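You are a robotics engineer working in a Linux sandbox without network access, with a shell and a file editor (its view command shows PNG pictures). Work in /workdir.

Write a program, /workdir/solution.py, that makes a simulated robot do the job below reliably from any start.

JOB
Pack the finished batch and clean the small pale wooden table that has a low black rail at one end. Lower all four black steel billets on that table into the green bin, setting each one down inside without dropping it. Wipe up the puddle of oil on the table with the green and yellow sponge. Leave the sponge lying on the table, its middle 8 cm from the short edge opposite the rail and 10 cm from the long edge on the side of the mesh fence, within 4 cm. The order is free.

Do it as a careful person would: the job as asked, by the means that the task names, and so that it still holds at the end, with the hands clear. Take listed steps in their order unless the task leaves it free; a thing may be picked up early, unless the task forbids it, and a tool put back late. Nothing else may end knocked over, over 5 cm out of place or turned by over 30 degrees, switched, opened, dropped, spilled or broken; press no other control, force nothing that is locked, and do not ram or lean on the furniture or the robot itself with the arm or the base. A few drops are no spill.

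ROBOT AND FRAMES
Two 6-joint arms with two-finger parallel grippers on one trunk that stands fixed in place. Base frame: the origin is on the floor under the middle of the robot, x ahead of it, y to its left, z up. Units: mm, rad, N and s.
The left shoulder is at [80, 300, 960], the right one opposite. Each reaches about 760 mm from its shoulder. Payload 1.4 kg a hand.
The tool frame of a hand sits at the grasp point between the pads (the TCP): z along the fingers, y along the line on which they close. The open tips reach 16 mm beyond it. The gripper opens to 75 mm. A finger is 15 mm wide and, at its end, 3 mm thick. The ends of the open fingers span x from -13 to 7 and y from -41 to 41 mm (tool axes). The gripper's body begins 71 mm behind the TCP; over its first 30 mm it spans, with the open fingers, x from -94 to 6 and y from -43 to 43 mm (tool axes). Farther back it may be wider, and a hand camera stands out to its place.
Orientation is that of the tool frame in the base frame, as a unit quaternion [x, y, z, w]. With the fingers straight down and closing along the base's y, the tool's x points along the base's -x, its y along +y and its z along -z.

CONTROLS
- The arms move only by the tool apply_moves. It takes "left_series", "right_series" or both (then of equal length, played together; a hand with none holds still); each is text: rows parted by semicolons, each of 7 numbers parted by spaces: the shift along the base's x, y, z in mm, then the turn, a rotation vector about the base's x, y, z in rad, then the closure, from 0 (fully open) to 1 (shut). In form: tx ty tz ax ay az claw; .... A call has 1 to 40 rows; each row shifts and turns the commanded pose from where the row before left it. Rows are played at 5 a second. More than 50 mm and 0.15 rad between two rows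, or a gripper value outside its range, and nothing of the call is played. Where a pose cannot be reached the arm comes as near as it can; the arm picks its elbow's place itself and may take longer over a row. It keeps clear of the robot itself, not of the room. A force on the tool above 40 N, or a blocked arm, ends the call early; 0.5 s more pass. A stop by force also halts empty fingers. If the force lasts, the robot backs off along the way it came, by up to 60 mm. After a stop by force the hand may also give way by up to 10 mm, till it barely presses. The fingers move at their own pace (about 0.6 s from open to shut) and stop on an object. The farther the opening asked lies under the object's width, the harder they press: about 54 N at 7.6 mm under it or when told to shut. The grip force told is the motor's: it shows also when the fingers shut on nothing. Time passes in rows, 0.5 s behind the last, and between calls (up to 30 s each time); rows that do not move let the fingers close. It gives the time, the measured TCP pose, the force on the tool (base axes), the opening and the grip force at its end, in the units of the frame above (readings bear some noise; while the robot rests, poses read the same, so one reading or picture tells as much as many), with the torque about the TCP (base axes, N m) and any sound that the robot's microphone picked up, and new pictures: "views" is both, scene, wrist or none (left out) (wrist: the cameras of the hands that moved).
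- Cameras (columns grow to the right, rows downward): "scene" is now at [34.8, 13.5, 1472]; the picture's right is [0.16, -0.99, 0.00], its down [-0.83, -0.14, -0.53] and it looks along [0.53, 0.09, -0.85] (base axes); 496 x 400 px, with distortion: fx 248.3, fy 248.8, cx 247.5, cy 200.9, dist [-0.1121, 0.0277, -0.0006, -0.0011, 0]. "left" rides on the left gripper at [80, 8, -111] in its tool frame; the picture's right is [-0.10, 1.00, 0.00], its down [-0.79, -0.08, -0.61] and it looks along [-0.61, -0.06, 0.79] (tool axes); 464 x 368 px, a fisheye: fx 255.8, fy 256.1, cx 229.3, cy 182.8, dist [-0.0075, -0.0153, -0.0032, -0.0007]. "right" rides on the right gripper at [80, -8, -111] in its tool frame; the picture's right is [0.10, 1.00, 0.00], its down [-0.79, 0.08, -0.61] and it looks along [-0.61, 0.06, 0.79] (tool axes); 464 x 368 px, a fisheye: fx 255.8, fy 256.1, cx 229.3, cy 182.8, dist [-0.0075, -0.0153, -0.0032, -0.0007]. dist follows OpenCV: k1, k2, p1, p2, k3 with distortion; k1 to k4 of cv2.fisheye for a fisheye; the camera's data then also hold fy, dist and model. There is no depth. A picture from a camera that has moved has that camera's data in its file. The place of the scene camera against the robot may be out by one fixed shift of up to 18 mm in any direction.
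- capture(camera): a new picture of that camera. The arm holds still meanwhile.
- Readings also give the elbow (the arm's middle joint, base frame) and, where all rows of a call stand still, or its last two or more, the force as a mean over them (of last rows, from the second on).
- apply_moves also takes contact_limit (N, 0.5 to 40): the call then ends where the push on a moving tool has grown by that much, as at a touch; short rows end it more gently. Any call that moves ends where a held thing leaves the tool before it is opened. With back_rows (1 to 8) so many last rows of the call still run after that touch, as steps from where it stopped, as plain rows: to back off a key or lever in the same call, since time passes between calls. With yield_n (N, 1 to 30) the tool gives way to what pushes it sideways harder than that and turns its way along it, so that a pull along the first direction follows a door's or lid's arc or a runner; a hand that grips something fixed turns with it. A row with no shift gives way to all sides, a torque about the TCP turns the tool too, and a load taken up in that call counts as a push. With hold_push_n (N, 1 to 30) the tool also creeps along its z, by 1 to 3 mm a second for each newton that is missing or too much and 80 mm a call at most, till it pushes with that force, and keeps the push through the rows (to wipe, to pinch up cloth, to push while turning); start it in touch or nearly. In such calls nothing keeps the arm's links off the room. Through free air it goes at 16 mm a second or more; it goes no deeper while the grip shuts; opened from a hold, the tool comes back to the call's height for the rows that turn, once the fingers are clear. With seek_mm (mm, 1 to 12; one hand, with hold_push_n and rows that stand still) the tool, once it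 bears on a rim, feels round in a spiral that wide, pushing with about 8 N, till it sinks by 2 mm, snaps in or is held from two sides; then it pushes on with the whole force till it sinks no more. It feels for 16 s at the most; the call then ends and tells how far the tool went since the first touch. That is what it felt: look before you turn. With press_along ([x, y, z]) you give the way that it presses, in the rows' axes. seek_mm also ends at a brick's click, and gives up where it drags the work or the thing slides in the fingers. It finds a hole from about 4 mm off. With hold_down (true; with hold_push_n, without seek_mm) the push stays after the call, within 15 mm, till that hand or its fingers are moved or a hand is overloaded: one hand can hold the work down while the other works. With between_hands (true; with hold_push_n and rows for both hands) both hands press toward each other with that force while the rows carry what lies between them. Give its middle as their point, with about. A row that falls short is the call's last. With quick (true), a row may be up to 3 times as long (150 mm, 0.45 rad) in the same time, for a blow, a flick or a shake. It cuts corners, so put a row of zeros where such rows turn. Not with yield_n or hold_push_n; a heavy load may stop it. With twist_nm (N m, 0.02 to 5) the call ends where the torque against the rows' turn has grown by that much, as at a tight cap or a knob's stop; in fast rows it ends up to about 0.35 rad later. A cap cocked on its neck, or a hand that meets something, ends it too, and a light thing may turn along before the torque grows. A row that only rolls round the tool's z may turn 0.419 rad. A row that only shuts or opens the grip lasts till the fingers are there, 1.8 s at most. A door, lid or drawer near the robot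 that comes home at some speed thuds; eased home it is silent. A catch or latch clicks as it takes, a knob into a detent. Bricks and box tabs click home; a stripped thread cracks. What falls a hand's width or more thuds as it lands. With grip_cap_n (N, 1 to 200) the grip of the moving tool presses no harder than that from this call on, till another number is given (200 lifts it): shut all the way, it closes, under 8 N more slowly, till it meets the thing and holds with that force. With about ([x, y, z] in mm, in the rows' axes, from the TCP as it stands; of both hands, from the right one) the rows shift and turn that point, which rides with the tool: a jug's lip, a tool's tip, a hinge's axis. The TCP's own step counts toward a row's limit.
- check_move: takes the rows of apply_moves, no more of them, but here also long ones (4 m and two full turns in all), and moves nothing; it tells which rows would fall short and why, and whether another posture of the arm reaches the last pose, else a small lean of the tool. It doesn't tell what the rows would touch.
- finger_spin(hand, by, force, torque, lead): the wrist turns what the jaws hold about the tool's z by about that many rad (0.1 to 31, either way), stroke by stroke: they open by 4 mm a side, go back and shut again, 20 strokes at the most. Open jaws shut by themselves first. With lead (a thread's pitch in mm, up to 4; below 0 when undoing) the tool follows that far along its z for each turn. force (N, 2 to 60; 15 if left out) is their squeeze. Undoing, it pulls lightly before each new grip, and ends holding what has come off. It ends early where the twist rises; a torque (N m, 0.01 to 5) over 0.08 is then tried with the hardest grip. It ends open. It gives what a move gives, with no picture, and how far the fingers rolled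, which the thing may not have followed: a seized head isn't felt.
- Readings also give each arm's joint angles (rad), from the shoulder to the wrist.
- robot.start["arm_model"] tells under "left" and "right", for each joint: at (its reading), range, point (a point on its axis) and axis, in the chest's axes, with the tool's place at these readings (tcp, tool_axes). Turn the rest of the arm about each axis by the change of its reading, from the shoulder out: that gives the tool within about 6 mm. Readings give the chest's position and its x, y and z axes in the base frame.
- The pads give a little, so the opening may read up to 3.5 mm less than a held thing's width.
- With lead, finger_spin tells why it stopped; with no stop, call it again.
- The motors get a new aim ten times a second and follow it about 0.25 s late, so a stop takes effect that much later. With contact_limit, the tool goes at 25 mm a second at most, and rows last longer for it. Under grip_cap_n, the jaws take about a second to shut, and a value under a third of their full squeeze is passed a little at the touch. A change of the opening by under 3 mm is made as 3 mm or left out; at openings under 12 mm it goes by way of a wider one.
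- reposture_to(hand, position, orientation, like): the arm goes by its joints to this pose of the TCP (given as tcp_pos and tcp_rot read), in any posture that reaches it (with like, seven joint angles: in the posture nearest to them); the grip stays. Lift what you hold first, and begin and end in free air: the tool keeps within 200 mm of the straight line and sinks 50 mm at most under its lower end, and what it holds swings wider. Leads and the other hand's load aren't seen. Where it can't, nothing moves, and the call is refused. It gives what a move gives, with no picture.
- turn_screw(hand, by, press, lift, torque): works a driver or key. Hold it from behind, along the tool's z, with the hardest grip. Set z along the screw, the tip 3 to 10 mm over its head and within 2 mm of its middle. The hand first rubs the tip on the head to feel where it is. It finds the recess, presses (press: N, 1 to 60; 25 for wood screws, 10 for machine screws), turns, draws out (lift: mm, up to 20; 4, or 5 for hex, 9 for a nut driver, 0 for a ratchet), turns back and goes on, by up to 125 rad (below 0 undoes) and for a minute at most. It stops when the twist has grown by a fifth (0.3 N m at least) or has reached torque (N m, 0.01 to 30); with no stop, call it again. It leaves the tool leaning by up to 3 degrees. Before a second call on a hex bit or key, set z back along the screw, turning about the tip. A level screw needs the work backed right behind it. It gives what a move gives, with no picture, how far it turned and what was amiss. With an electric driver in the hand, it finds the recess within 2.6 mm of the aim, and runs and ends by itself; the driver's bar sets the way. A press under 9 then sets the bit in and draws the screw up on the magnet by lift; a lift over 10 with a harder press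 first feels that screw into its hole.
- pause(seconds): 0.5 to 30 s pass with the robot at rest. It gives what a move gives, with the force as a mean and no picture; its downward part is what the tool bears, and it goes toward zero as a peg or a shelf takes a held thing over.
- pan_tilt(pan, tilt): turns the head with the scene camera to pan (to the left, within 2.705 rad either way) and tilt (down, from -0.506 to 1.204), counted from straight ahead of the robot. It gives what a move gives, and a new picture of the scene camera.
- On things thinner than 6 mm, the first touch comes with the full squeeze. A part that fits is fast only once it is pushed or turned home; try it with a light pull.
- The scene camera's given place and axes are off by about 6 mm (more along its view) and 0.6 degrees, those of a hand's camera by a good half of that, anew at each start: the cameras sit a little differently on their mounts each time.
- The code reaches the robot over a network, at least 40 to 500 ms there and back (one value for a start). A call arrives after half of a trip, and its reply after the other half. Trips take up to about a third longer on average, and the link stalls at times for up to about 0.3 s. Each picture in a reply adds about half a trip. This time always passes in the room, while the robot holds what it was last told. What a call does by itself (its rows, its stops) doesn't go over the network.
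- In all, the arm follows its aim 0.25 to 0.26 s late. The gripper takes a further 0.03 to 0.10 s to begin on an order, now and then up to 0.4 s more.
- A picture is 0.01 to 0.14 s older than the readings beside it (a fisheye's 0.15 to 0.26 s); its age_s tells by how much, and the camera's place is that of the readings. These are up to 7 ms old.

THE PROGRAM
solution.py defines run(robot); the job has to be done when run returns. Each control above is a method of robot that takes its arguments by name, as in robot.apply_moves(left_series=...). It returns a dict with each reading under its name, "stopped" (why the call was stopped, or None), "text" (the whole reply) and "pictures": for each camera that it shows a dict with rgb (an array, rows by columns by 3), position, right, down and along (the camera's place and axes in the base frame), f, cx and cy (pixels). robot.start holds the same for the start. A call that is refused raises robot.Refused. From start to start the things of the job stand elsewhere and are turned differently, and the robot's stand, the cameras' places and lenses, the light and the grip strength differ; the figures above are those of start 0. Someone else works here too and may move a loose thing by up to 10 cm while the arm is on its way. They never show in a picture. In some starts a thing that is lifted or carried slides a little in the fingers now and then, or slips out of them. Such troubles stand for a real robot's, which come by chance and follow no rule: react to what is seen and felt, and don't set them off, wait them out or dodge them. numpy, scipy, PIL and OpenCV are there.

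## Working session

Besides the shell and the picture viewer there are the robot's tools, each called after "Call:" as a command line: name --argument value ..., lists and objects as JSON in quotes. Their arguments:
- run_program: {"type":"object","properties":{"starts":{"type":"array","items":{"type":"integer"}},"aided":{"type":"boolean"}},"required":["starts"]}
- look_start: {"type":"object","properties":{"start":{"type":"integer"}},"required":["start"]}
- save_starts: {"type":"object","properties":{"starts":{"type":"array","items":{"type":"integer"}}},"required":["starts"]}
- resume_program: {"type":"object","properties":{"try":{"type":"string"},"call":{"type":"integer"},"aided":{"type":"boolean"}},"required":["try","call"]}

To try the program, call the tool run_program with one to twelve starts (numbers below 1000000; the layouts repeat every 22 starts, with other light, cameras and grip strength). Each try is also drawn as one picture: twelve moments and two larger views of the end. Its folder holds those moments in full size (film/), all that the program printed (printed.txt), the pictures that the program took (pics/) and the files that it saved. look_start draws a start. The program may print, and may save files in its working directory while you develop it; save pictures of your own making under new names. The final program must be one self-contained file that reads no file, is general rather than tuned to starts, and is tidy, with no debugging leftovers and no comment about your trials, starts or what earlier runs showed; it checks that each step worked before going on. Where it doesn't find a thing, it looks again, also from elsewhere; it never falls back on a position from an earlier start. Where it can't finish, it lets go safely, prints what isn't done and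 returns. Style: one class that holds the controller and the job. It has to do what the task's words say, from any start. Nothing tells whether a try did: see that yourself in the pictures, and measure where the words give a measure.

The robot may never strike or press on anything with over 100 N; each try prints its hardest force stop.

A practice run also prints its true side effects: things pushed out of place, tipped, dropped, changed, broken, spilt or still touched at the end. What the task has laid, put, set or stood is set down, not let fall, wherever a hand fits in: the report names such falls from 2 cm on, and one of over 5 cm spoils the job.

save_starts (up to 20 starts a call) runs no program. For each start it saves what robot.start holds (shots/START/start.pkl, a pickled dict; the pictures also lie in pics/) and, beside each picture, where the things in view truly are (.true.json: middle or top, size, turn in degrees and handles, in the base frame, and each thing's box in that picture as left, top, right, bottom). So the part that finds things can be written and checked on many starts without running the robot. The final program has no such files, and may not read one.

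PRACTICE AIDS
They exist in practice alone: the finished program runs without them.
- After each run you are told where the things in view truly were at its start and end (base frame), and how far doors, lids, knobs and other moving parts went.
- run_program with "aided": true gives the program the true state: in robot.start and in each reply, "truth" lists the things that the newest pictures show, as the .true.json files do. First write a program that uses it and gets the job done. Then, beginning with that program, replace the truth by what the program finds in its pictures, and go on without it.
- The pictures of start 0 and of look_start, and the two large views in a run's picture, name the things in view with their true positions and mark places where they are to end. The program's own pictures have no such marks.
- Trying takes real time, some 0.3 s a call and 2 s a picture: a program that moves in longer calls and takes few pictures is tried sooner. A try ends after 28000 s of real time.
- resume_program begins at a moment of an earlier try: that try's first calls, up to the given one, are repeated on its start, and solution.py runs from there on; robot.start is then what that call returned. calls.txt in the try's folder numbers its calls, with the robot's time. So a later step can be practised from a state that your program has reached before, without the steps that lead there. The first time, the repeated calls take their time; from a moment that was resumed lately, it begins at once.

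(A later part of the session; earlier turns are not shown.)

Call:
run_program --starts '[100,101,102,103,104,105,106,107,108,109,110,111]' --aided false

```text
start 100: the program ran to its end; ended at 382 s after 204 calls; force stops 0; side effects: none; picture: runs/025_start100/film.png
truly, at the start (base frame, mm): ground steel billet middle [319.0, -117.0, 736.0], turned 90.0 degrees; pass bin middle [530.0, 80.0, 782.0], turned 90.0 degrees; ground steel billet middle [321.0, -41.0, 736.0], turned 90.0 degrees; ground steel billet middle [316.0, 36.0, 736.0], turned 90.0 degrees; ground steel billet middle [306.0, 143.0, 736.0], turned 90.0 degrees; sponge middle [460.0, -110.0, 736.0]; billet table top [455.0, -12.0, 720.0], turned 90.0 degrees; short T-handle hex key middle [631.0, -458.0, 902.0], turned 125.0 degrees; bent T-handle hex key middle [687.0, -460.0, 872.0], turned 110.0 degrees; crumpled white rag middle [608.0, -525.0, 1040.0], its own corners [[645.0, -573.0, 1012.0], [654.0, -511.0, 1016.0], [584.0, -498.0, 1012.0], [573.0, -541.0, 1018.0]], 43% lying open; long T-handle hex key middle [759.0, -453.0, 827.0], turned 102.0 degrees
truly, at the end (base frame, mm): ground steel billet middle [583.0, 114.0, 740.0], turned 89.0 degrees; pass bin middle [530.0, 80.0, 782.0], turned 90.0 degrees; ground steel billet middle [583.0, 52.0, 740.0], turned 92.0 degrees; ground steel billet middle [477.0, 111.0, 740.0], turned 90.0 degrees; ground steel billet middle [477.0, 48.0, 740.0], turned 90.0 degrees; sponge middle [324.0, -82.0, 736.0]; billet table top [455.0, -12.0, 720.0], turned 90.0 degrees; short T-handle hex key middle [631.0, -458.0, 902.0], turned 125.0 degrees; crumpled white rag middle [608.0, -525.0, 1040.0], its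 own corners [[645.0, -573.0, 1012.0], [654.0, -511.0, 1016.0], [584.0, -498.0, 1012.0], [573.0, -541.0, 1018.0]], 43% lying open; spare clamp jaw middle [581.0, -472.0, 1141.0], turned 88.0 degrees; bent T-handle hex key middle [687.0, -460.0, 872.0], turned 110.0 degrees; spare clamp jaw middle [611.0, -515.0, 1156.0], turned 98.0 degrees; spare clamp jaw middle [592.0, -560.0, 1152.0], turned 125.0 degrees

start 101: the program ran to its end; ended at 410 s after 231 calls; force stops 0; side effects: none; picture: runs/025_start101/film.png
truly, at the start (base frame, mm): ground steel billet middle [319.0, -117.0, 736.0], turned 90.0 degrees; pass bin middle [530.0, 80.0, 782.0], turned 90.0 degrees; ground steel billet middle [321.0, -41.0, 736.0], turned 90.0 degrees; ground steel billet middle [316.0, 36.0, 736.0], turned 90.0 degrees; ground steel billet middle [306.0, 143.0, 736.0], turned 90.0 degrees; sponge middle [460.0, -110.0, 736.0]; billet table top [455.0, -12.0, 720.0], turned 90.0 degrees; short T-handle hex key middle [631.0, -458.0, 902.0], turned 125.0 degrees; bent T-handle hex key middle [687.0, -460.0, 872.0], turned 110.0 degrees; crumpled white rag middle [608.0, -525.0, 1040.0], its own corners [[645.0, -573.0, 1012.0], [654.0, -511.0, 1016.0], [584.0, -498.0, 1012.0], [573.0, -541.0, 1018.0]], 43% lying open; long T-handle hex key middle [759.0, -453.0, 827.0], turned 102.0 degrees
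truly, at the end (base frame, mm): ground steel billet middle [587.0, 113.0, 740.0], turned 88.0 degrees; pass bin middle [530.0, 80.0, 782.0], turned 90.0 degrees; ground steel billet middle [583.0, 48.0, 740.0], turned 91.0 degrees; ground steel billet middle [475.0, 114.0, 740.0], turned 90.0 degrees; ground steel billet middle [475.0, 48.0, 740.0], turned 90.0 degrees; sponge middle [324.0, -83.0, 736.0]; billet table top [455.0, -12.0, 720.0], turned 90.0 degrees; short T-handle hex key middle [631.0, -458.0, 902.0], turned 125.0 degrees; crumpled white rag middle [608.0, -525.0, 1040.0], its own corners [[645.0, -573.0, 1012.0], [654.0, -511.0, 1016.0], [584.0, -498.0, 1012.0], [573.0, -541.0, 1018.0]], 43% lying open; spare clamp jaw middle [581.0, -472.0, 1141.0], turned 88.0 degrees; bent T-handle hex key middle [687.0, -460.0, 872.0], turned 110.0 degrees; spare clamp jaw middle [611.0, -515.0, 1156.0], turned 98.0 degrees; spare clamp jaw middle [592.0, -560.0, 1152.0], turned 125.0 degrees

start 102: the program ran to its end; ended at 371 s after 213 calls; force stops 0; side effects: none; picture: runs/025_start102/film.png
truly, at the start (base frame, mm): ground steel billet middle [319.0, -117.0, 736.0], turned 90.0 degrees; pass bin middle [530.0, 80.0, 782.0], turned 90.0 degrees; ground steel billet middle [321.0, -41.0, 736.0], turned 90.0 degrees; ground steel billet middle [316.0, 36.0, 736.0], turned 90.0 degrees; ground steel billet middle [306.0, 143.0, 736.0], turned 90.0 degrees; sponge middle [460.0, -110.0, 736.0]; billet table top [455.0, -12.0, 720.0], turned 90.0 degrees; short T-handle hex key middle [631.0, -458.0, 902.0], turned 125.0 degrees; bent T-handle hex key middle [687.0, -460.0, 872.0], turned 110.0 degrees; crumpled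 white rag middle [608.0, -525.0, 1040.0], its own corners [[645.0, -573.0, 1012.0], [654.0, -511.0, 1016.0], [584.0, -498.0, 1012.0], [573.0, -541.0, 1018.0]], 43% lying open; spare clamp jaw middle [581.0, -472.0, 1141.0], turned 88.0 degrees; long T-handle hex key middle [759.0, -453.0, 827.0], turned 102.0 degrees; spare clamp jaw middle [611.0, -515.0, 1156.0], turned 98.0 degrees
truly, at the end (base frame, mm): ground steel billet middle [581.0, 47.0, 740.0], turned 90.0 degrees; pass bin middle [530.0, 80.0, 782.0], turned 90.0 degrees; ground steel billet middle [586.0, 113.0, 740.0], turned 90.0 degrees; ground steel billet middle [478.0, 113.0, 740.0], turned 90.0 degrees; ground steel billet middle [477.0, 44.0, 740.0], turned 90.0 degrees; sponge middle [322.0, -83.0, 736.0]; billet table top [455.0, -12.0, 720.0], turned 90.0 degrees; short T-handle hex key middle [631.0, -458.0, 902.0], turned 125.0 degrees; crumpled white rag middle [608.0, -525.0, 1040.0], its own corners [[645.0, -573.0, 1012.0], [654.0, -511.0, 1016.0], [584.0, -498.0, 1012.0], [573.0, -541.0, 1018.0]], 43% lying open; spare clamp jaw middle [581.0, -472.0, 1141.0], turned 88.0 degrees; bent T-handle hex key middle [687.0, -460.0, 872.0], turned 110.0 degrees; spare clamp jaw middle [611.0, -515.0, 1156.0], turned 98.0 degrees; spare clamp jaw middle [592.0, -560.0, 1152.0], turned 125.0 degrees; long T-handle hex key middle [759.0, -453.0, 827.0], turned 102.0 degrees

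start 103: the program ran to its end; ended at 399 s after 229 calls; force stops 0; side effects: none; picture: runs/025_start103/film.png
truly, at the start (base frame, mm): ground steel billet middle [319.0, -117.0, 736.0], turned 90.0 degrees; pass bin middle [530.0, 80.0, 782.0], turned 90.0 degrees; ground steel billet middle [321.0, -41.0, 736.0], turned 90.0 degrees; ground steel billet middle [316.0, 36.0, 736.0], turned 90.0 degrees; ground steel billet middle [306.0, 143.0, 736.0], turned 90.0 degrees; sponge middle [460.0, -110.0, 736.0]; billet table top [455.0, -12.0, 720.0], turned 90.0 degrees; short T-handle hex key middle [631.0, -458.0, 902.0], turned 125.0 degrees; bent T-handle hex key middle [687.0, -460.0, 872.0], turned 110.0 degrees; crumpled white rag middle [608.0, -525.0, 1040.0], its own corners [[645.0, -573.0, 1012.0], [654.0, -511.0, 1016.0], [584.0, -498.0, 1012.0], [573.0, -541.0, 1018.0]], 43% lying open; spare clamp jaw middle [581.0, -472.0, 1141.0], turned 88.0 degrees; long T-handle hex key middle [759.0, -453.0, 827.0], turned 102.0 degrees; spare clamp jaw middle [611.0, -515.0, 1156.0], turned 98.0 degrees; spare clamp jaw middle [592.0, -560.0, 1152.0], turned 125.0 degrees
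truly, at the end (base frame, mm): ground steel billet middle [587.0, 112.0, 740.0], turned 90.0 degrees; pass bin middle [530.0, 80.0, 782.0], turned 90.0 degrees; ground steel billet middle [586.0, 47.0, 740.0], turned 89.0 degrees; ground steel billet middle [477.0, 113.0, 740.0], turned 89.0 degrees; ground steel billet middle [476.0, 47.0, 740.0], turned 90.0 degrees; sponge middle [324.0, -82.0, 736.0]; billet table top [455.0, -12.0, 720.0], turned 90.0 degrees; short T-handle hex key middle [631.0, -458.0, 902.0], turned 125.0 degrees; crumpled white rag middle [608.0, -525.0, 1040.0], its own corners [[645.0, -573.0, 1012.0], [654.0, -511.0, 1016.0], [584.0, -498.0, 1012.0], [573.0, -541.0, 1018.0]], 43% lying open; spare clamp jaw middle [581.0, -472.0, 1141.0], turned 88.0 degrees; bent T-handle hex key middle [687.0, -460.0, 872.0], turned 110.0 degrees; spare clamp jaw middle [611.0, -515.0, 1156.0], turned 98.0 degrees; spare clamp jaw middle [592.0, -560.0, 1152.0], turned 125.0 degrees

start 104: the program ran to its end; ended at 375 s after 204 calls; force stops 0; side effects: none; picture: runs/025_start104/film.png
truly, at the start (base frame, mm): ground steel billet middle [319.0, -117.0, 736.0], turned 90.0 degrees; pass bin middle [530.0, 80.0, 782.0], turned 90.0 degrees; ground steel billet middle [321.0, -41.0, 736.0], turned 90.0 degrees; ground steel billet middle [316.0, 36.0, 736.0], turned 90.0 degrees; ground steel billet middle [306.0, 143.0, 736.0], turned 90.0 degrees; sponge middle [460.0, -110.0, 736.0]; billet table top [455.0, -12.0, 720.0], turned 90.0 degrees; short T-handle hex key middle [631.0, -458.0, 902.0], turned 125.0 degrees; bent T-handle hex key middle [687.0, -460.0, 872.0], turned 110.0 degrees; crumpled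 white rag middle [608.0, -525.0, 1040.0], its own corners [[645.0, -573.0, 1012.0], [654.0, -511.0, 1016.0], [584.0, -498.0, 1012.0], [573.0, -541.0, 1018.0]], 43% lying open; long T-handle hex key middle [759.0, -453.0, 827.0], turned 102.0 degrees
truly, at the end (base frame, mm): ground steel billet middle [586.0, 49.0, 740.0], turned 90.0 degrees; pass bin middle [530.0, 80.0, 782.0], turned 90.0 degrees; ground steel billet middle [585.0, 112.0, 740.0], turned 91.0 degrees; ground steel billet middle [476.0, 114.0, 740.0], turned 90.0 degrees; ground steel billet middle [474.0, 47.0, 740.0], turned 89.0 degrees; sponge middle [323.0, -83.0, 736.0]; billet table top [455.0, -12.0, 720.0], turned 90.0 degrees; short T-handle hex key middle [631.0, -458.0, 902.0], turned 125.0 degrees; crumpled white rag middle [608.0, -525.0, 1040.0], its own corners [[645.0, -573.0, 1012.0], [654.0, -511.0, 1016.0], [584.0, -498.0, 1012.0], [573.0, -541.0, 1018.0]], 43% lying open; spare clamp jaw middle [581.0, -472.0, 1141.0], turned 88.0 degrees; bent T-handle hex key middle [687.0, -460.0, 872.0], turned 110.0 degrees; spare clamp jaw middle [611.0, -515.0, 1156.0], turned 98.0 degrees; spare clamp jaw middle [592.0, -560.0, 1152.0], turned 125.0 degrees

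start 105: the program ran to its end; ended at 454 s after 207 calls; force stops 0; side effects: none; picture: runs/025_start105/film.png
truly, at the start (base frame, mm): ground steel billet middle [319.0, -117.0, 736.0], turned 90.0 degrees; pass bin middle [530.0, 80.0, 782.0], turned 90.0 degrees; ground steel billet middle [321.0, -41.0, 736.0], turned 90.0 degrees; ground steel billet middle [316.0, 36.0, 736.0], turned 90.0 degrees; ground steel billet middle [306.0, 143.0, 736.0], turned 90.0 degrees; sponge middle [460.0, -110.0, 736.0]; billet table top [455.0, -12.0, 720.0], turned 90.0 degrees; short T-handle hex key middle [631.0, -458.0, 902.0], turned 125.0 degrees; bent T-handle hex key middle [687.0, -460.0, 872.0], turned 110.0 degrees; crumpled white rag middle [608.0, -525.0, 1040.0], its own corners [[645.0, -573.0, 1012.0], [654.0, -511.0, 1016.0], [584.0, -498.0, 1012.0], [573.0, -541.0, 1018.0]], 43% lying open; spare clamp jaw middle [581.0, -472.0, 1141.0], turned 88.0 degrees; long T-handle hex key middle [759.0, -453.0, 827.0], turned 102.0 degrees; spare clamp jaw middle [611.0, -515.0, 1156.0], turned 98.0 degrees; spare clamp jaw middle [592.0, -560.0, 1152.0], turned 125.0 degrees
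truly, at the end (base frame, mm): ground steel billet middle [581.0, 45.0, 740.0], turned 90.0 degrees; pass bin middle [530.0, 80.0, 782.0], turned 90.0 degrees; ground steel billet middle [589.0, 115.0, 740.0], turned 90.0 degrees; ground steel billet middle [475.0, 45.0, 740.0], turned 90.0 degrees; ground steel billet middle [476.0, 113.0, 740.0], turned 90.0 degrees; sponge middle [324.0, -81.0, 736.0]; billet table top [455.0, -12.0, 720.0], turned 90.0 degrees; short T-handle hex key middle [631.0, -458.0, 902.0], turned 125.0 degrees; crumpled white rag middle [608.0, -525.0, 1040.0], its own corners [[645.0, -573.0, 1012.0], [654.0, -511.0, 1016.0], [584.0, -498.0, 1012.0], [573.0, -541.0, 1018.0]], 43% lying open; spare clamp jaw middle [581.0, -472.0, 1141.0], turned 88.0 degrees; bent T-handle hex key middle [687.0, -460.0, 872.0], turned 110.0 degrees; spare clamp jaw middle [611.0, -515.0, 1156.0], turned 98.0 degrees; spare clamp jaw middle [592.0, -560.0, 1152.0], turned 125.0 degrees

start 106: the program ran to its end; ended at 439 s after 224 calls; force stops 0; side effects: none; picture: runs/025_start106/film.png
truly, at the start (base frame, mm): ground steel billet middle [319.0, -117.0, 736.0], turned 90.0 degrees; pass bin middle [530.0, 80.0, 782.0], turned 90.0 degrees; ground steel billet middle [321.0, -41.0, 736.0], turned 90.0 degrees; ground steel billet middle [316.0, 36.0, 736.0], turned 90.0 degrees; ground steel billet middle [306.0, 143.0, 736.0], turned 90.0 degrees; sponge middle [460.0, -110.0, 736.0]; billet table top [455.0, -12.0, 720.0], turned 90.0 degrees
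truly, at the end (base frame, mm): ground steel billet middle [582.0, 46.0, 740.0], turned 90.0 degrees; pass bin middle [530.0, 80.0, 782.0], turned 90.0 degrees; ground steel billet middle [587.0, 114.0, 740.0], turned -90.0 degrees; ground steel billet middle [476.0, 47.0, 740.0], turned 90.0 degrees; ground steel billet middle [477.0, 113.0, 740.0], turned 90.0 degrees; sponge middle [324.0, -81.0, 736.0]; billet table top [455.0, -12.0, 720.0], turned 90.0 degrees; short T-handle hex key middle [631.0, -458.0, 902.0], turned 125.0 degrees; crumpled white rag middle [608.0, -525.0, 1040.0], its own corners [[645.0, -573.0, 1012.0], [654.0, -511.0, 1016.0], [584.0, -498.0, 1012.0], [573.0, -541.0, 1018.0]], 43% lying open; spare clamp jaw middle [581.0, -472.0, 1141.0], turned 88.0 degrees; bent T-handle hex key middle [687.0, -460.0, 872.0], turned 110.0 degrees; spare clamp jaw middle [611.0, -515.0, 1156.0], turned 98.0 degrees; spare clamp jaw middle [592.0, -560.0, 1152.0], turned 125.0 degrees
Setback: the billet is no longer where it was.

start 107: the program ran to its end; ended at 463 s after 222 calls; force stops 0; side effects: none; picture: runs/025_start107/film.png
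truly, at the start (base frame, mm): ground steel billet middle [319.0, -117.0, 736.0], turned 90.0 degrees; pass bin middle [530.0, 80.0, 782.0], turned 90.0 degrees; ground steel billet middle [321.0, -41.0, 736.0], turned 90.0 degrees; ground steel billet middle [316.0, 36.0, 736.0], turned 90.0 degrees; ground steel billet middle [306.0, 143.0, 736.0], turned 90.0 degrees; sponge middle [460.0, -110.0, 736.0]; billet table top [455.0, -12.0, 720.0], turned 90.0 degrees; short T-handle hex key middle [631.0, -458.0, 902.0], turned 125.0 degrees; bent T-handle hex key middle [687.0, -460.0, 872.0], turned 110.0 degrees; crumpled white rag middle [608.0, -525.0, 1040.0], its own corners [[645.0, -573.0, 1012.0], [654.0, -511.0, 1016.0], [584.0, -498.0, 1012.0], [573.0, -541.0, 1018.0]], 43% lying open; long T-handle hex key middle [759.0, -453.0, 827.0], turned 102.0 degrees
truly, at the end (base frame, mm): ground steel billet middle [584.0, 112.0, 740.0], turned 90.0 degrees; pass bin middle [530.0, 80.0, 782.0], turned 90.0 degrees; ground steel billet middle [583.0, 50.0, 740.0], turned 89.0 degrees; ground steel billet middle [480.0, 112.0, 740.0], turned 90.0 degrees; ground steel billet middle [477.0, 48.0, 740.0], turned 90.0 degrees; sponge middle [322.0, -83.0, 736.0]; billet table top [455.0, -12.0, 720.0], turned 90.0 degrees; short T-handle hex key middle [631.0, -458.0, 902.0], turned 125.0 degrees; crumpled white rag middle [608.0, -525.0, 1040.0], its own corners [[645.0, -573.0, 1012.0], [654.0, -511.0, 1016.0], [584.0, -498.0, 1012.0], [573.0, -541.0, 1018.0]], 43% lying open; spare clamp jaw middle [581.0, -472.0, 1141.0], turned 88.0 degrees; bent T-handle hex key middle [687.0, -460.0, 872.0], turned 110.0 degrees; spare clamp jaw middle [611.0,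 -515.0, 1156.0], turned 98.0 degrees; spare clamp jaw middle [592.0, -560.0, 1152.0], turned 125.0 degrees

start 108: the program ran to its end; ended at 409 s after 231 calls; force stops 0; side effects: none; picture: runs/025_start108/film.png
truly, at the start (base frame, mm): ground steel billet middle [319.0, -117.0, 736.0], turned 90.0 degrees; pass bin middle [530.0, 80.0, 782.0], turned 90.0 degrees; ground steel billet middle [321.0, -41.0, 736.0], turned 90.0 degrees; ground steel billet middle [316.0, 36.0, 736.0], turned 90.0 degrees; ground steel billet middle [306.0, 143.0, 736.0], turned 90.0 degrees; sponge middle [460.0, -110.0, 736.0]; billet table top [455.0, -12.0, 720.0], turned 90.0 degrees; short T-handle hex key middle [631.0, -458.0, 902.0], turned 125.0 degrees; bent T-handle hex key middle [687.0, -460.0, 872.0], turned 110.0 degrees; crumpled white rag middle [608.0, -525.0, 1040.0], its own corners [[645.0, -573.0, 1012.0], [654.0, -511.0, 1016.0], [584.0, -498.0, 1012.0], [573.0, -541.0, 1018.0]], 43% lying open; long T-handle hex key middle [759.0, -453.0, 827.0], turned 102.0 degrees; spare clamp jaw middle [611.0, -515.0, 1156.0], turned 98.0 degrees; spare clamp jaw middle [592.0, -560.0, 1152.0], turned 125.0 degrees
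truly, at the end (base frame, mm): ground steel billet middle [586.0, 47.0, 740.0], turned 90.0 degrees; pass bin middle [530.0, 80.0, 782.0], turned 90.0 degrees; ground steel billet middle [584.0, 113.0, 740.0], turned 90.0 degrees; ground steel billet middle [476.0, 47.0, 740.0], turned 90.0 degrees; ground steel billet middle [476.0, 113.0, 740.0], turned 90.0 degrees; sponge middle [324.0, -85.0, 736.0]; billet table top [455.0, -12.0, 720.0], turned 90.0 degrees; short T-handle hex key middle [631.0, -458.0, 902.0], turned 125.0 degrees; crumpled white rag middle [608.0, -525.0, 1040.0], its own corners [[645.0, -573.0, 1012.0], [654.0, -511.0, 1016.0], [584.0, -498.0, 1012.0], [573.0, -541.0, 1018.0]], 43% lying open; spare clamp jaw middle [581.0, -472.0, 1141.0], turned 88.0 degrees; bent T-handle hex key middle [687.0, -460.0, 872.0], turned 110.0 degrees; spare clamp jaw middle [611.0, -515.0, 1156.0], turned 98.0 degrees; spare clamp jaw middle [592.0, -560.0, 1152.0], turned 125.0 degrees; long T-handle hex key middle [759.0, -453.0, 827.0], turned 102.0 degrees

start 109: the program ran to its end; ended at 325 s after 180 calls; force stops 0; side effects: none; picture: runs/025_start109/film.png
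truly, at the start (base frame, mm): ground steel billet middle [369.0, -167.0, 736.0], turned 90.0 degrees; pass bin middle [580.0, 30.0, 782.0], turned 90.0 degrees; ground steel billet middle [371.0, -91.0, 736.0], turned 90.0 degrees; ground steel billet middle [366.0, -14.0, 736.0], turned 90.0 degrees; ground steel billet middle [356.0, 93.0, 736.0], turned 90.0 degrees; sponge middle [510.0, -160.0, 736.0]; billet table top [505.0, -62.0, 720.0], turned 90.0 degrees
truly, at the end (base frame, mm): ground steel billet middle [636.0, 65.0, 740.0], turned 91.0 degrees; pass bin middle [580.0, 30.0, 782.0], turned 90.0 degrees; ground steel billet middle [633.0, -5.0, 740.0], turned 90.0 degrees; ground steel billet middle [528.0, 59.0, 740.0], turned 90.0 degrees; ground steel billet middle [529.0, -3.0, 740.0], turned 90.0 degrees; sponge middle [371.0, -131.0, 736.0]; billet table top [505.0, -62.0, 720.0], turned 90.0 degrees; short T-handle hex key middle [681.0, -508.0, 902.0], turned 125.0 degrees; crumpled white rag middle [658.0, -575.0, 1040.0], its own corners [[695.0, -623.0, 1012.0], [704.0, -561.0, 1016.0], [634.0, -548.0, 1012.0], [623.0, -591.0, 1018.0]], 43% lying open; spare clamp jaw middle [631.0, -522.0, 1141.0], turned 88.0 degrees; spare clamp jaw middle [661.0, -565.0, 1156.0], turned 98.0 degrees; bent T-handle hex key middle [737.0, -510.0, 872.0], turned 110.0 degrees; spare clamp jaw middle [642.0, -610.0, 1152.0], turned 125.0 degrees

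start 110: the program ran to its end; ended at 386 s after 229 calls; force stops 0; side effects: none; picture: runs/025_start110/film.png
truly, at the start (base frame, mm): ground steel billet middle [319.0, -117.0, 736.0], turned 90.0 degrees; pass bin middle [530.0, 80.0, 782.0], turned 90.0 degrees; ground steel billet middle [321.0, -41.0, 736.0], turned 90.0 degrees; ground steel billet middle [316.0, 36.0, 736.0], turned 90.0 degrees; ground steel billet middle [306.0, 143.0, 736.0], turned 90.0 degrees; sponge middle [460.0, -110.0, 736.0]; billet table top [455.0, -12.0, 720.0], turned 90.0 degrees; short T-handle hex key middle [631.0, -458.0, 902.0], turned 125.0 degrees; bent T-handle hex key middle [687.0, -460.0, 872.0], turned 110.0 degrees; crumpled white rag middle [608.0, -525.0, 1040.0], its own corners [[645.0, -573.0, 1012.0], [654.0, -511.0, 1016.0], [584.0, -498.0, 1012.0], [573.0, -541.0, 1018.0]], 43% lying open; long T-handle hex key middle [759.0, -453.0, 827.0], turned 102.0 degrees
truly, at the end (base frame, mm): ground steel billet middle [578.0, 43.0, 740.0], turned 90.0 degrees; pass bin middle [530.0, 80.0, 782.0], turned 90.0 degrees; ground steel billet middle [589.0, 112.0, 740.0], turned 90.0 degrees; ground steel billet middle [477.0, 47.0, 740.0], turned 90.0 degrees; ground steel billet middle [479.0, 112.0, 740.0], turned 90.0 degrees; sponge middle [327.0, -80.0, 736.0]; billet table top [455.0, -12.0, 720.0], turned 90.0 degrees; short T-handle hex key middle [631.0, -458.0, 902.0], turned 125.0 degrees; crumpled white rag middle [608.0, -525.0, 1040.0], its own corners [[645.0, -573.0, 1012.0], [654.0, -511.0, 1016.0], [584.0, -498.0, 1012.0], [573.0, -541.0, 1018.0]], 43% lying open; spare clamp jaw middle [581.0, -472.0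, 1141.0], turned 88.0 degrees; bent T-handle hex key middle [687.0, -460.0, 872.0], turned 110.0 degrees; spare clamp jaw middle [611.0, -515.0, 1156.0], turned 98.0 degrees; spare clamp jaw middle [592.0, -560.0, 1152.0], turned 125.0 degrees

start 111: the program ran to its end; ended at 398 s after 204 calls; force stops 0; side effects: none; picture: runs/025_start111/film.png
truly, at the start (base frame, mm): ground steel billet middle [319.0, -117.0, 736.0], turned 90.0 degrees; pass bin middle [530.0, 80.0, 782.0], turned 90.0 degrees; ground steel billet middle [321.0, -41.0, 736.0], turned 90.0 degrees; ground steel billet middle [316.0, 36.0, 736.0], turned 90.0 degrees; ground steel billet middle [306.0, 143.0, 736.0], turned 90.0 degrees; sponge middle [460.0, -110.0, 736.0]; billet table top [455.0, -12.0, 720.0], turned 90.0 degrees; short T-handle hex key middle [631.0, -458.0, 902.0], turned 125.0 degrees; bent T-handle hex key middle [687.0, -460.0, 872.0], turned 110.0 degrees; crumpled white rag middle [608.0, -525.0, 1040.0], its own corners [[645.0, -573.0, 1012.0], [654.0, -511.0, 1016.0], [584.0, -498.0, 1012.0], [573.0, -541.0, 1018.0]], 43% lying open; long T-handle hex key middle [759.0, -453.0, 827.0], turned 102.0 degrees; spare clamp jaw middle [611.0, -515.0, 1156.0], turned 98.0 degrees; spare clamp jaw middle [592.0, -560.0, 1152.0], turned 125.0 degrees
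truly, at the end (base frame, mm): ground steel billet middle [586.0, 113.0, 740.0], turned 89.0 degrees; pass bin middle [530.0, 80.0, 782.0], turned 90.0 degrees; ground steel billet middle [584.0, 47.0, 740.0], turned 91.0 degrees; ground steel billet middle [476.0, 113.0, 740.0], turned 90.0 degrees; ground steel billet middle [477.0, 46.0, 740.0], turned 91.0 degrees; sponge middle [321.0, -85.0, 736.0]; billet table top [455.0, -12.0, 720.0], turned 90.0 degrees; short T-handle hex key middle [631.0, -458.0, 902.0], turned 125.0 degrees; crumpled white rag middle [608.0, -525.0, 1040.0], its own corners [[645.0, -573.0, 1012.0], [654.0, -511.0, 1016.0], [584.0, -498.0, 1012.0], [573.0, -541.0, 1018.0]], 43% lying open; spare clamp jaw middle [581.0, -472.0, 1141.0], turned 88.0 degrees; bent T-handle hex key middle [687.0, -460.0, 872.0], turned 110.0 degrees; spare clamp jaw middle [611.0, -515.0, 1156.0], turned 98.0 degrees; spare clamp jaw middle [592.0, -560.0, 1152.0], turned 125.0 degrees
```

```bash
cd /workdir && ls runs/025_start100 runs/025_start100/film; ls runs/025_start100/pics | grep scene; for s in $(seq 100 111); do echo "$s: $(cat runs/025_start$s/printed.txt 2>/dev/null | tr '\n' '|')"; done
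cat > dev/oil3.py <<'EOF'
import sys,glob,json,cv2,numpy as np
sys.path.insert(0,'/workdir')
tiles=[]
for run in sys.argv[1:]:
    fs=sorted(glob.glob(f'/workdir/runs/{run}/pics/*scene.png'))
    row=[]
    for f in (fs[1] if len(fs)>2 else fs[0],fs[-1]):
        im=cv2.imread(f); row.append(cv2.resize(im[130:310,170:330],None,fx=2,fy=2,interpolation=cv2.INTER_CUBIC))
    t=np.hstack(row); cv2.putText(t,run,(5,18),0,.6,(0,0,255),2); tiles.append(t)
while len(tiles)%3: tiles.append(np.zeros_like(tiles[0]))
cv2.imwrite('/workdir/dev/m0.png',np.vstack([np.hstack(tiles[i:i+3]) for i in range(0,len(tiles),3)]))
EOF
python dev/oil3.py $(for s in $(seq 100 111); do echo 025_start$s; done)
```

```text
runs/025_start100:
calls.txt
film
film.png
pics
printed.txt
solution.py

runs/025_start100/film:
00_0s.png
01_19s.png
02_38s.png
03_67s.png
04_94s.png
05_113s.png
06_147s.png
07_176s.png
08_219s.png
09_275s.png
10_326s.png
11_382s.png
000_scene.json
000_scene.png
004_scene.json
004_scene.png
241_scene.json
241_scene.png
100: 
101: 
102: 
103: 
104: 
105: 
106: Setback: the billet is no longer where it was.|
107: 
108: 
109: 
110: 
111: 
```

View /workdir/dev/m0.png

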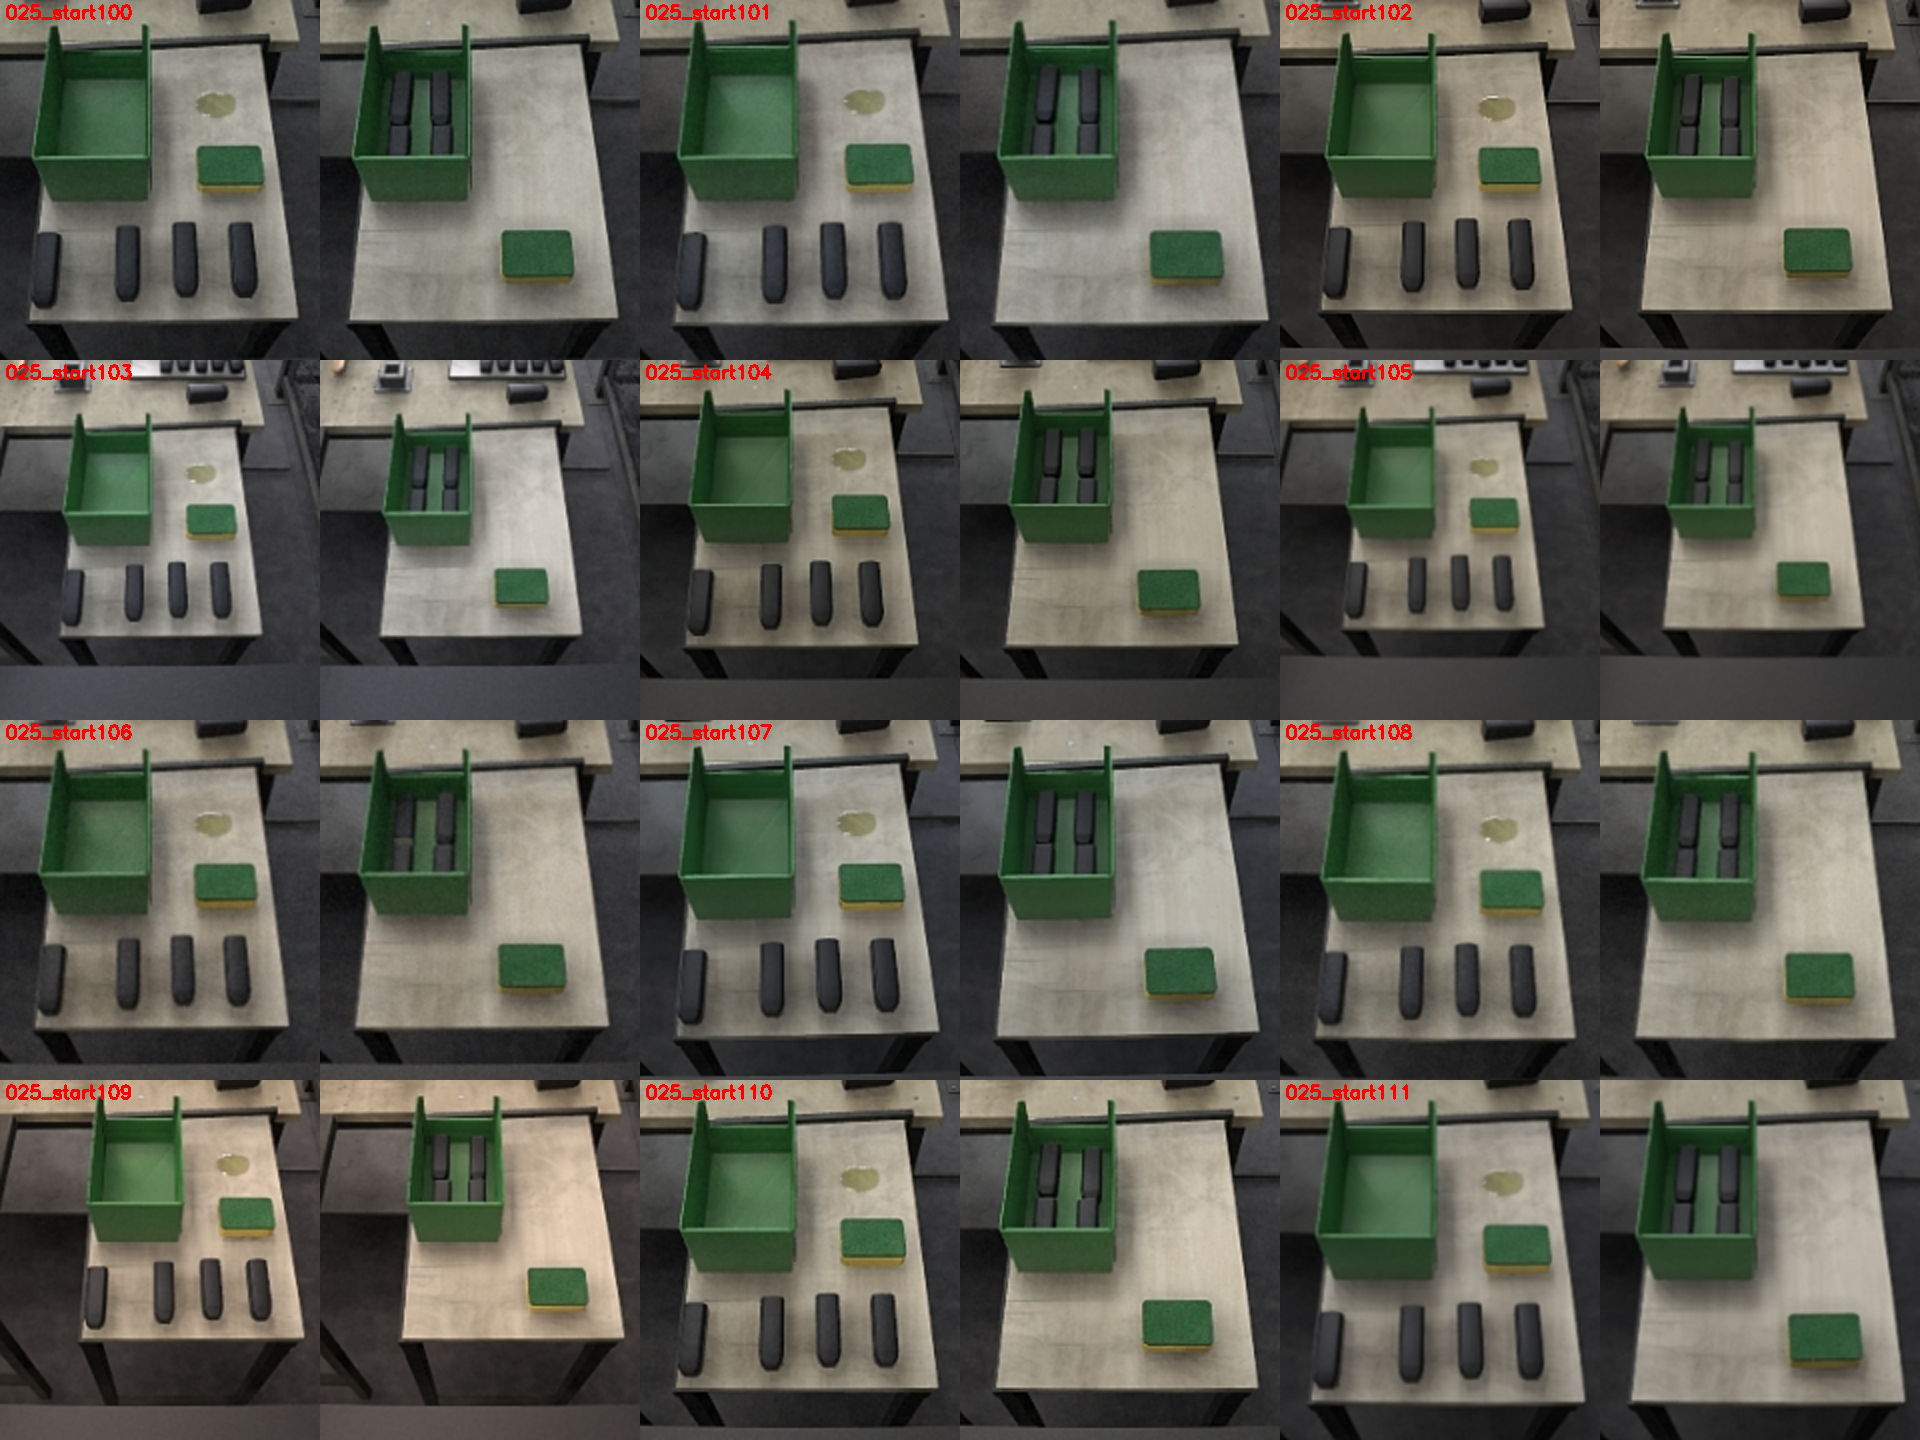

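View /workdir/runs/025_start110/film.png

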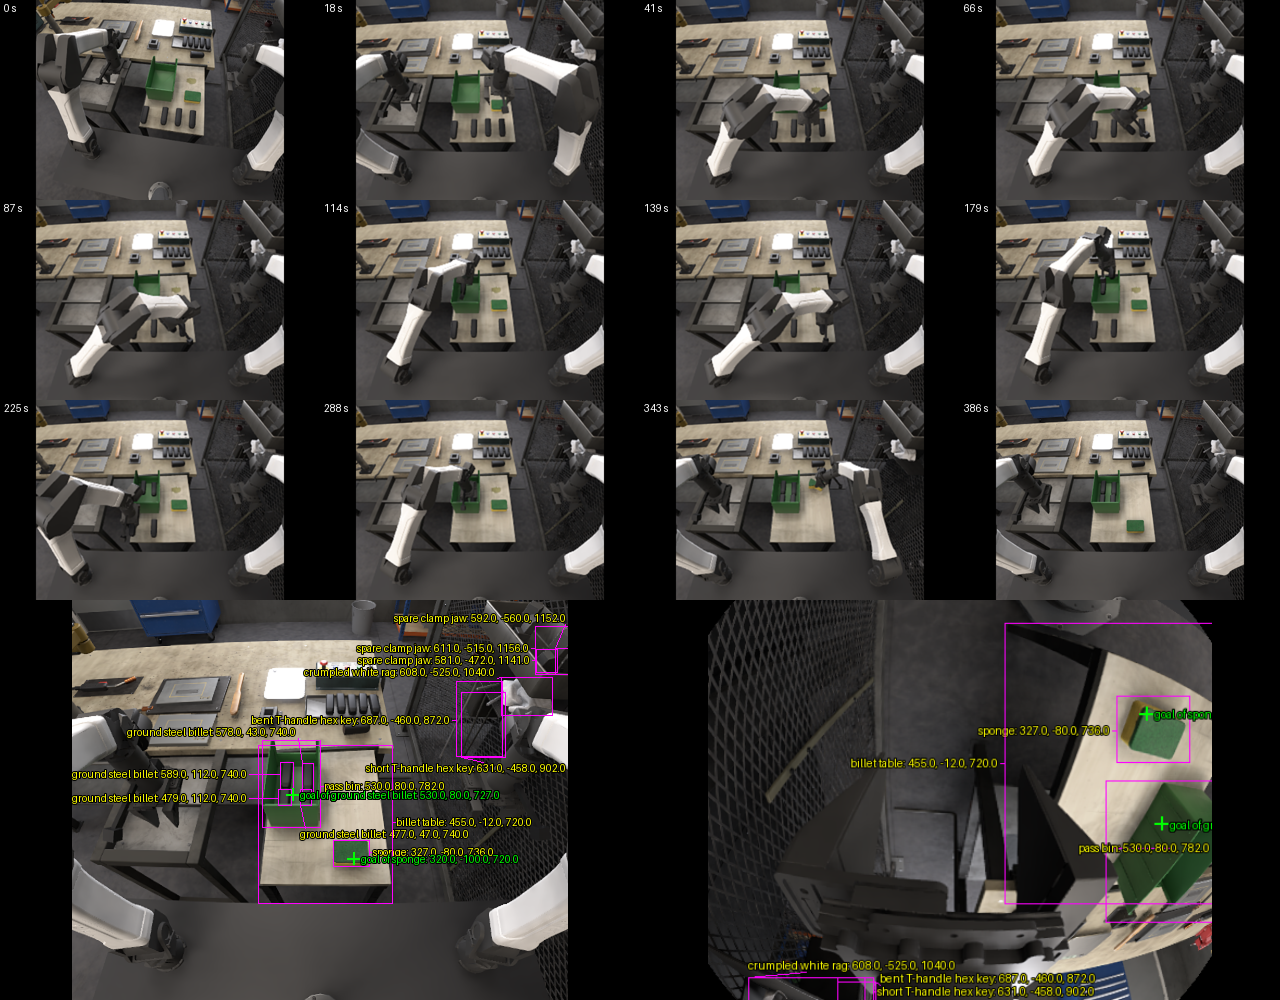

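```bash
cd /workdir; head -5 runs/025_start100/calls.txt | cut -c1-200; grep -il "thud\|sound\|left the tool" runs/025_start1*/calls.txt; for s in $(seq 100 111); do echo -n "$s: "; ls runs/025_start$s/pics | grep -c scene.png; done; cmp solution.py runs/025_start100/solution.py && echo same
```

```text
1 2.9 s apply_moves
2 5.8 s apply_moves
3 7.2 s pan_tilt
4 13.6 s apply_moves
5 14.5 s apply_moves
100: 3
101: 3
102: 3
103: 3
104: 3
105: 3
106: 4
107: 3
108: 3
109: 3
110: 3
111: 3
same
```

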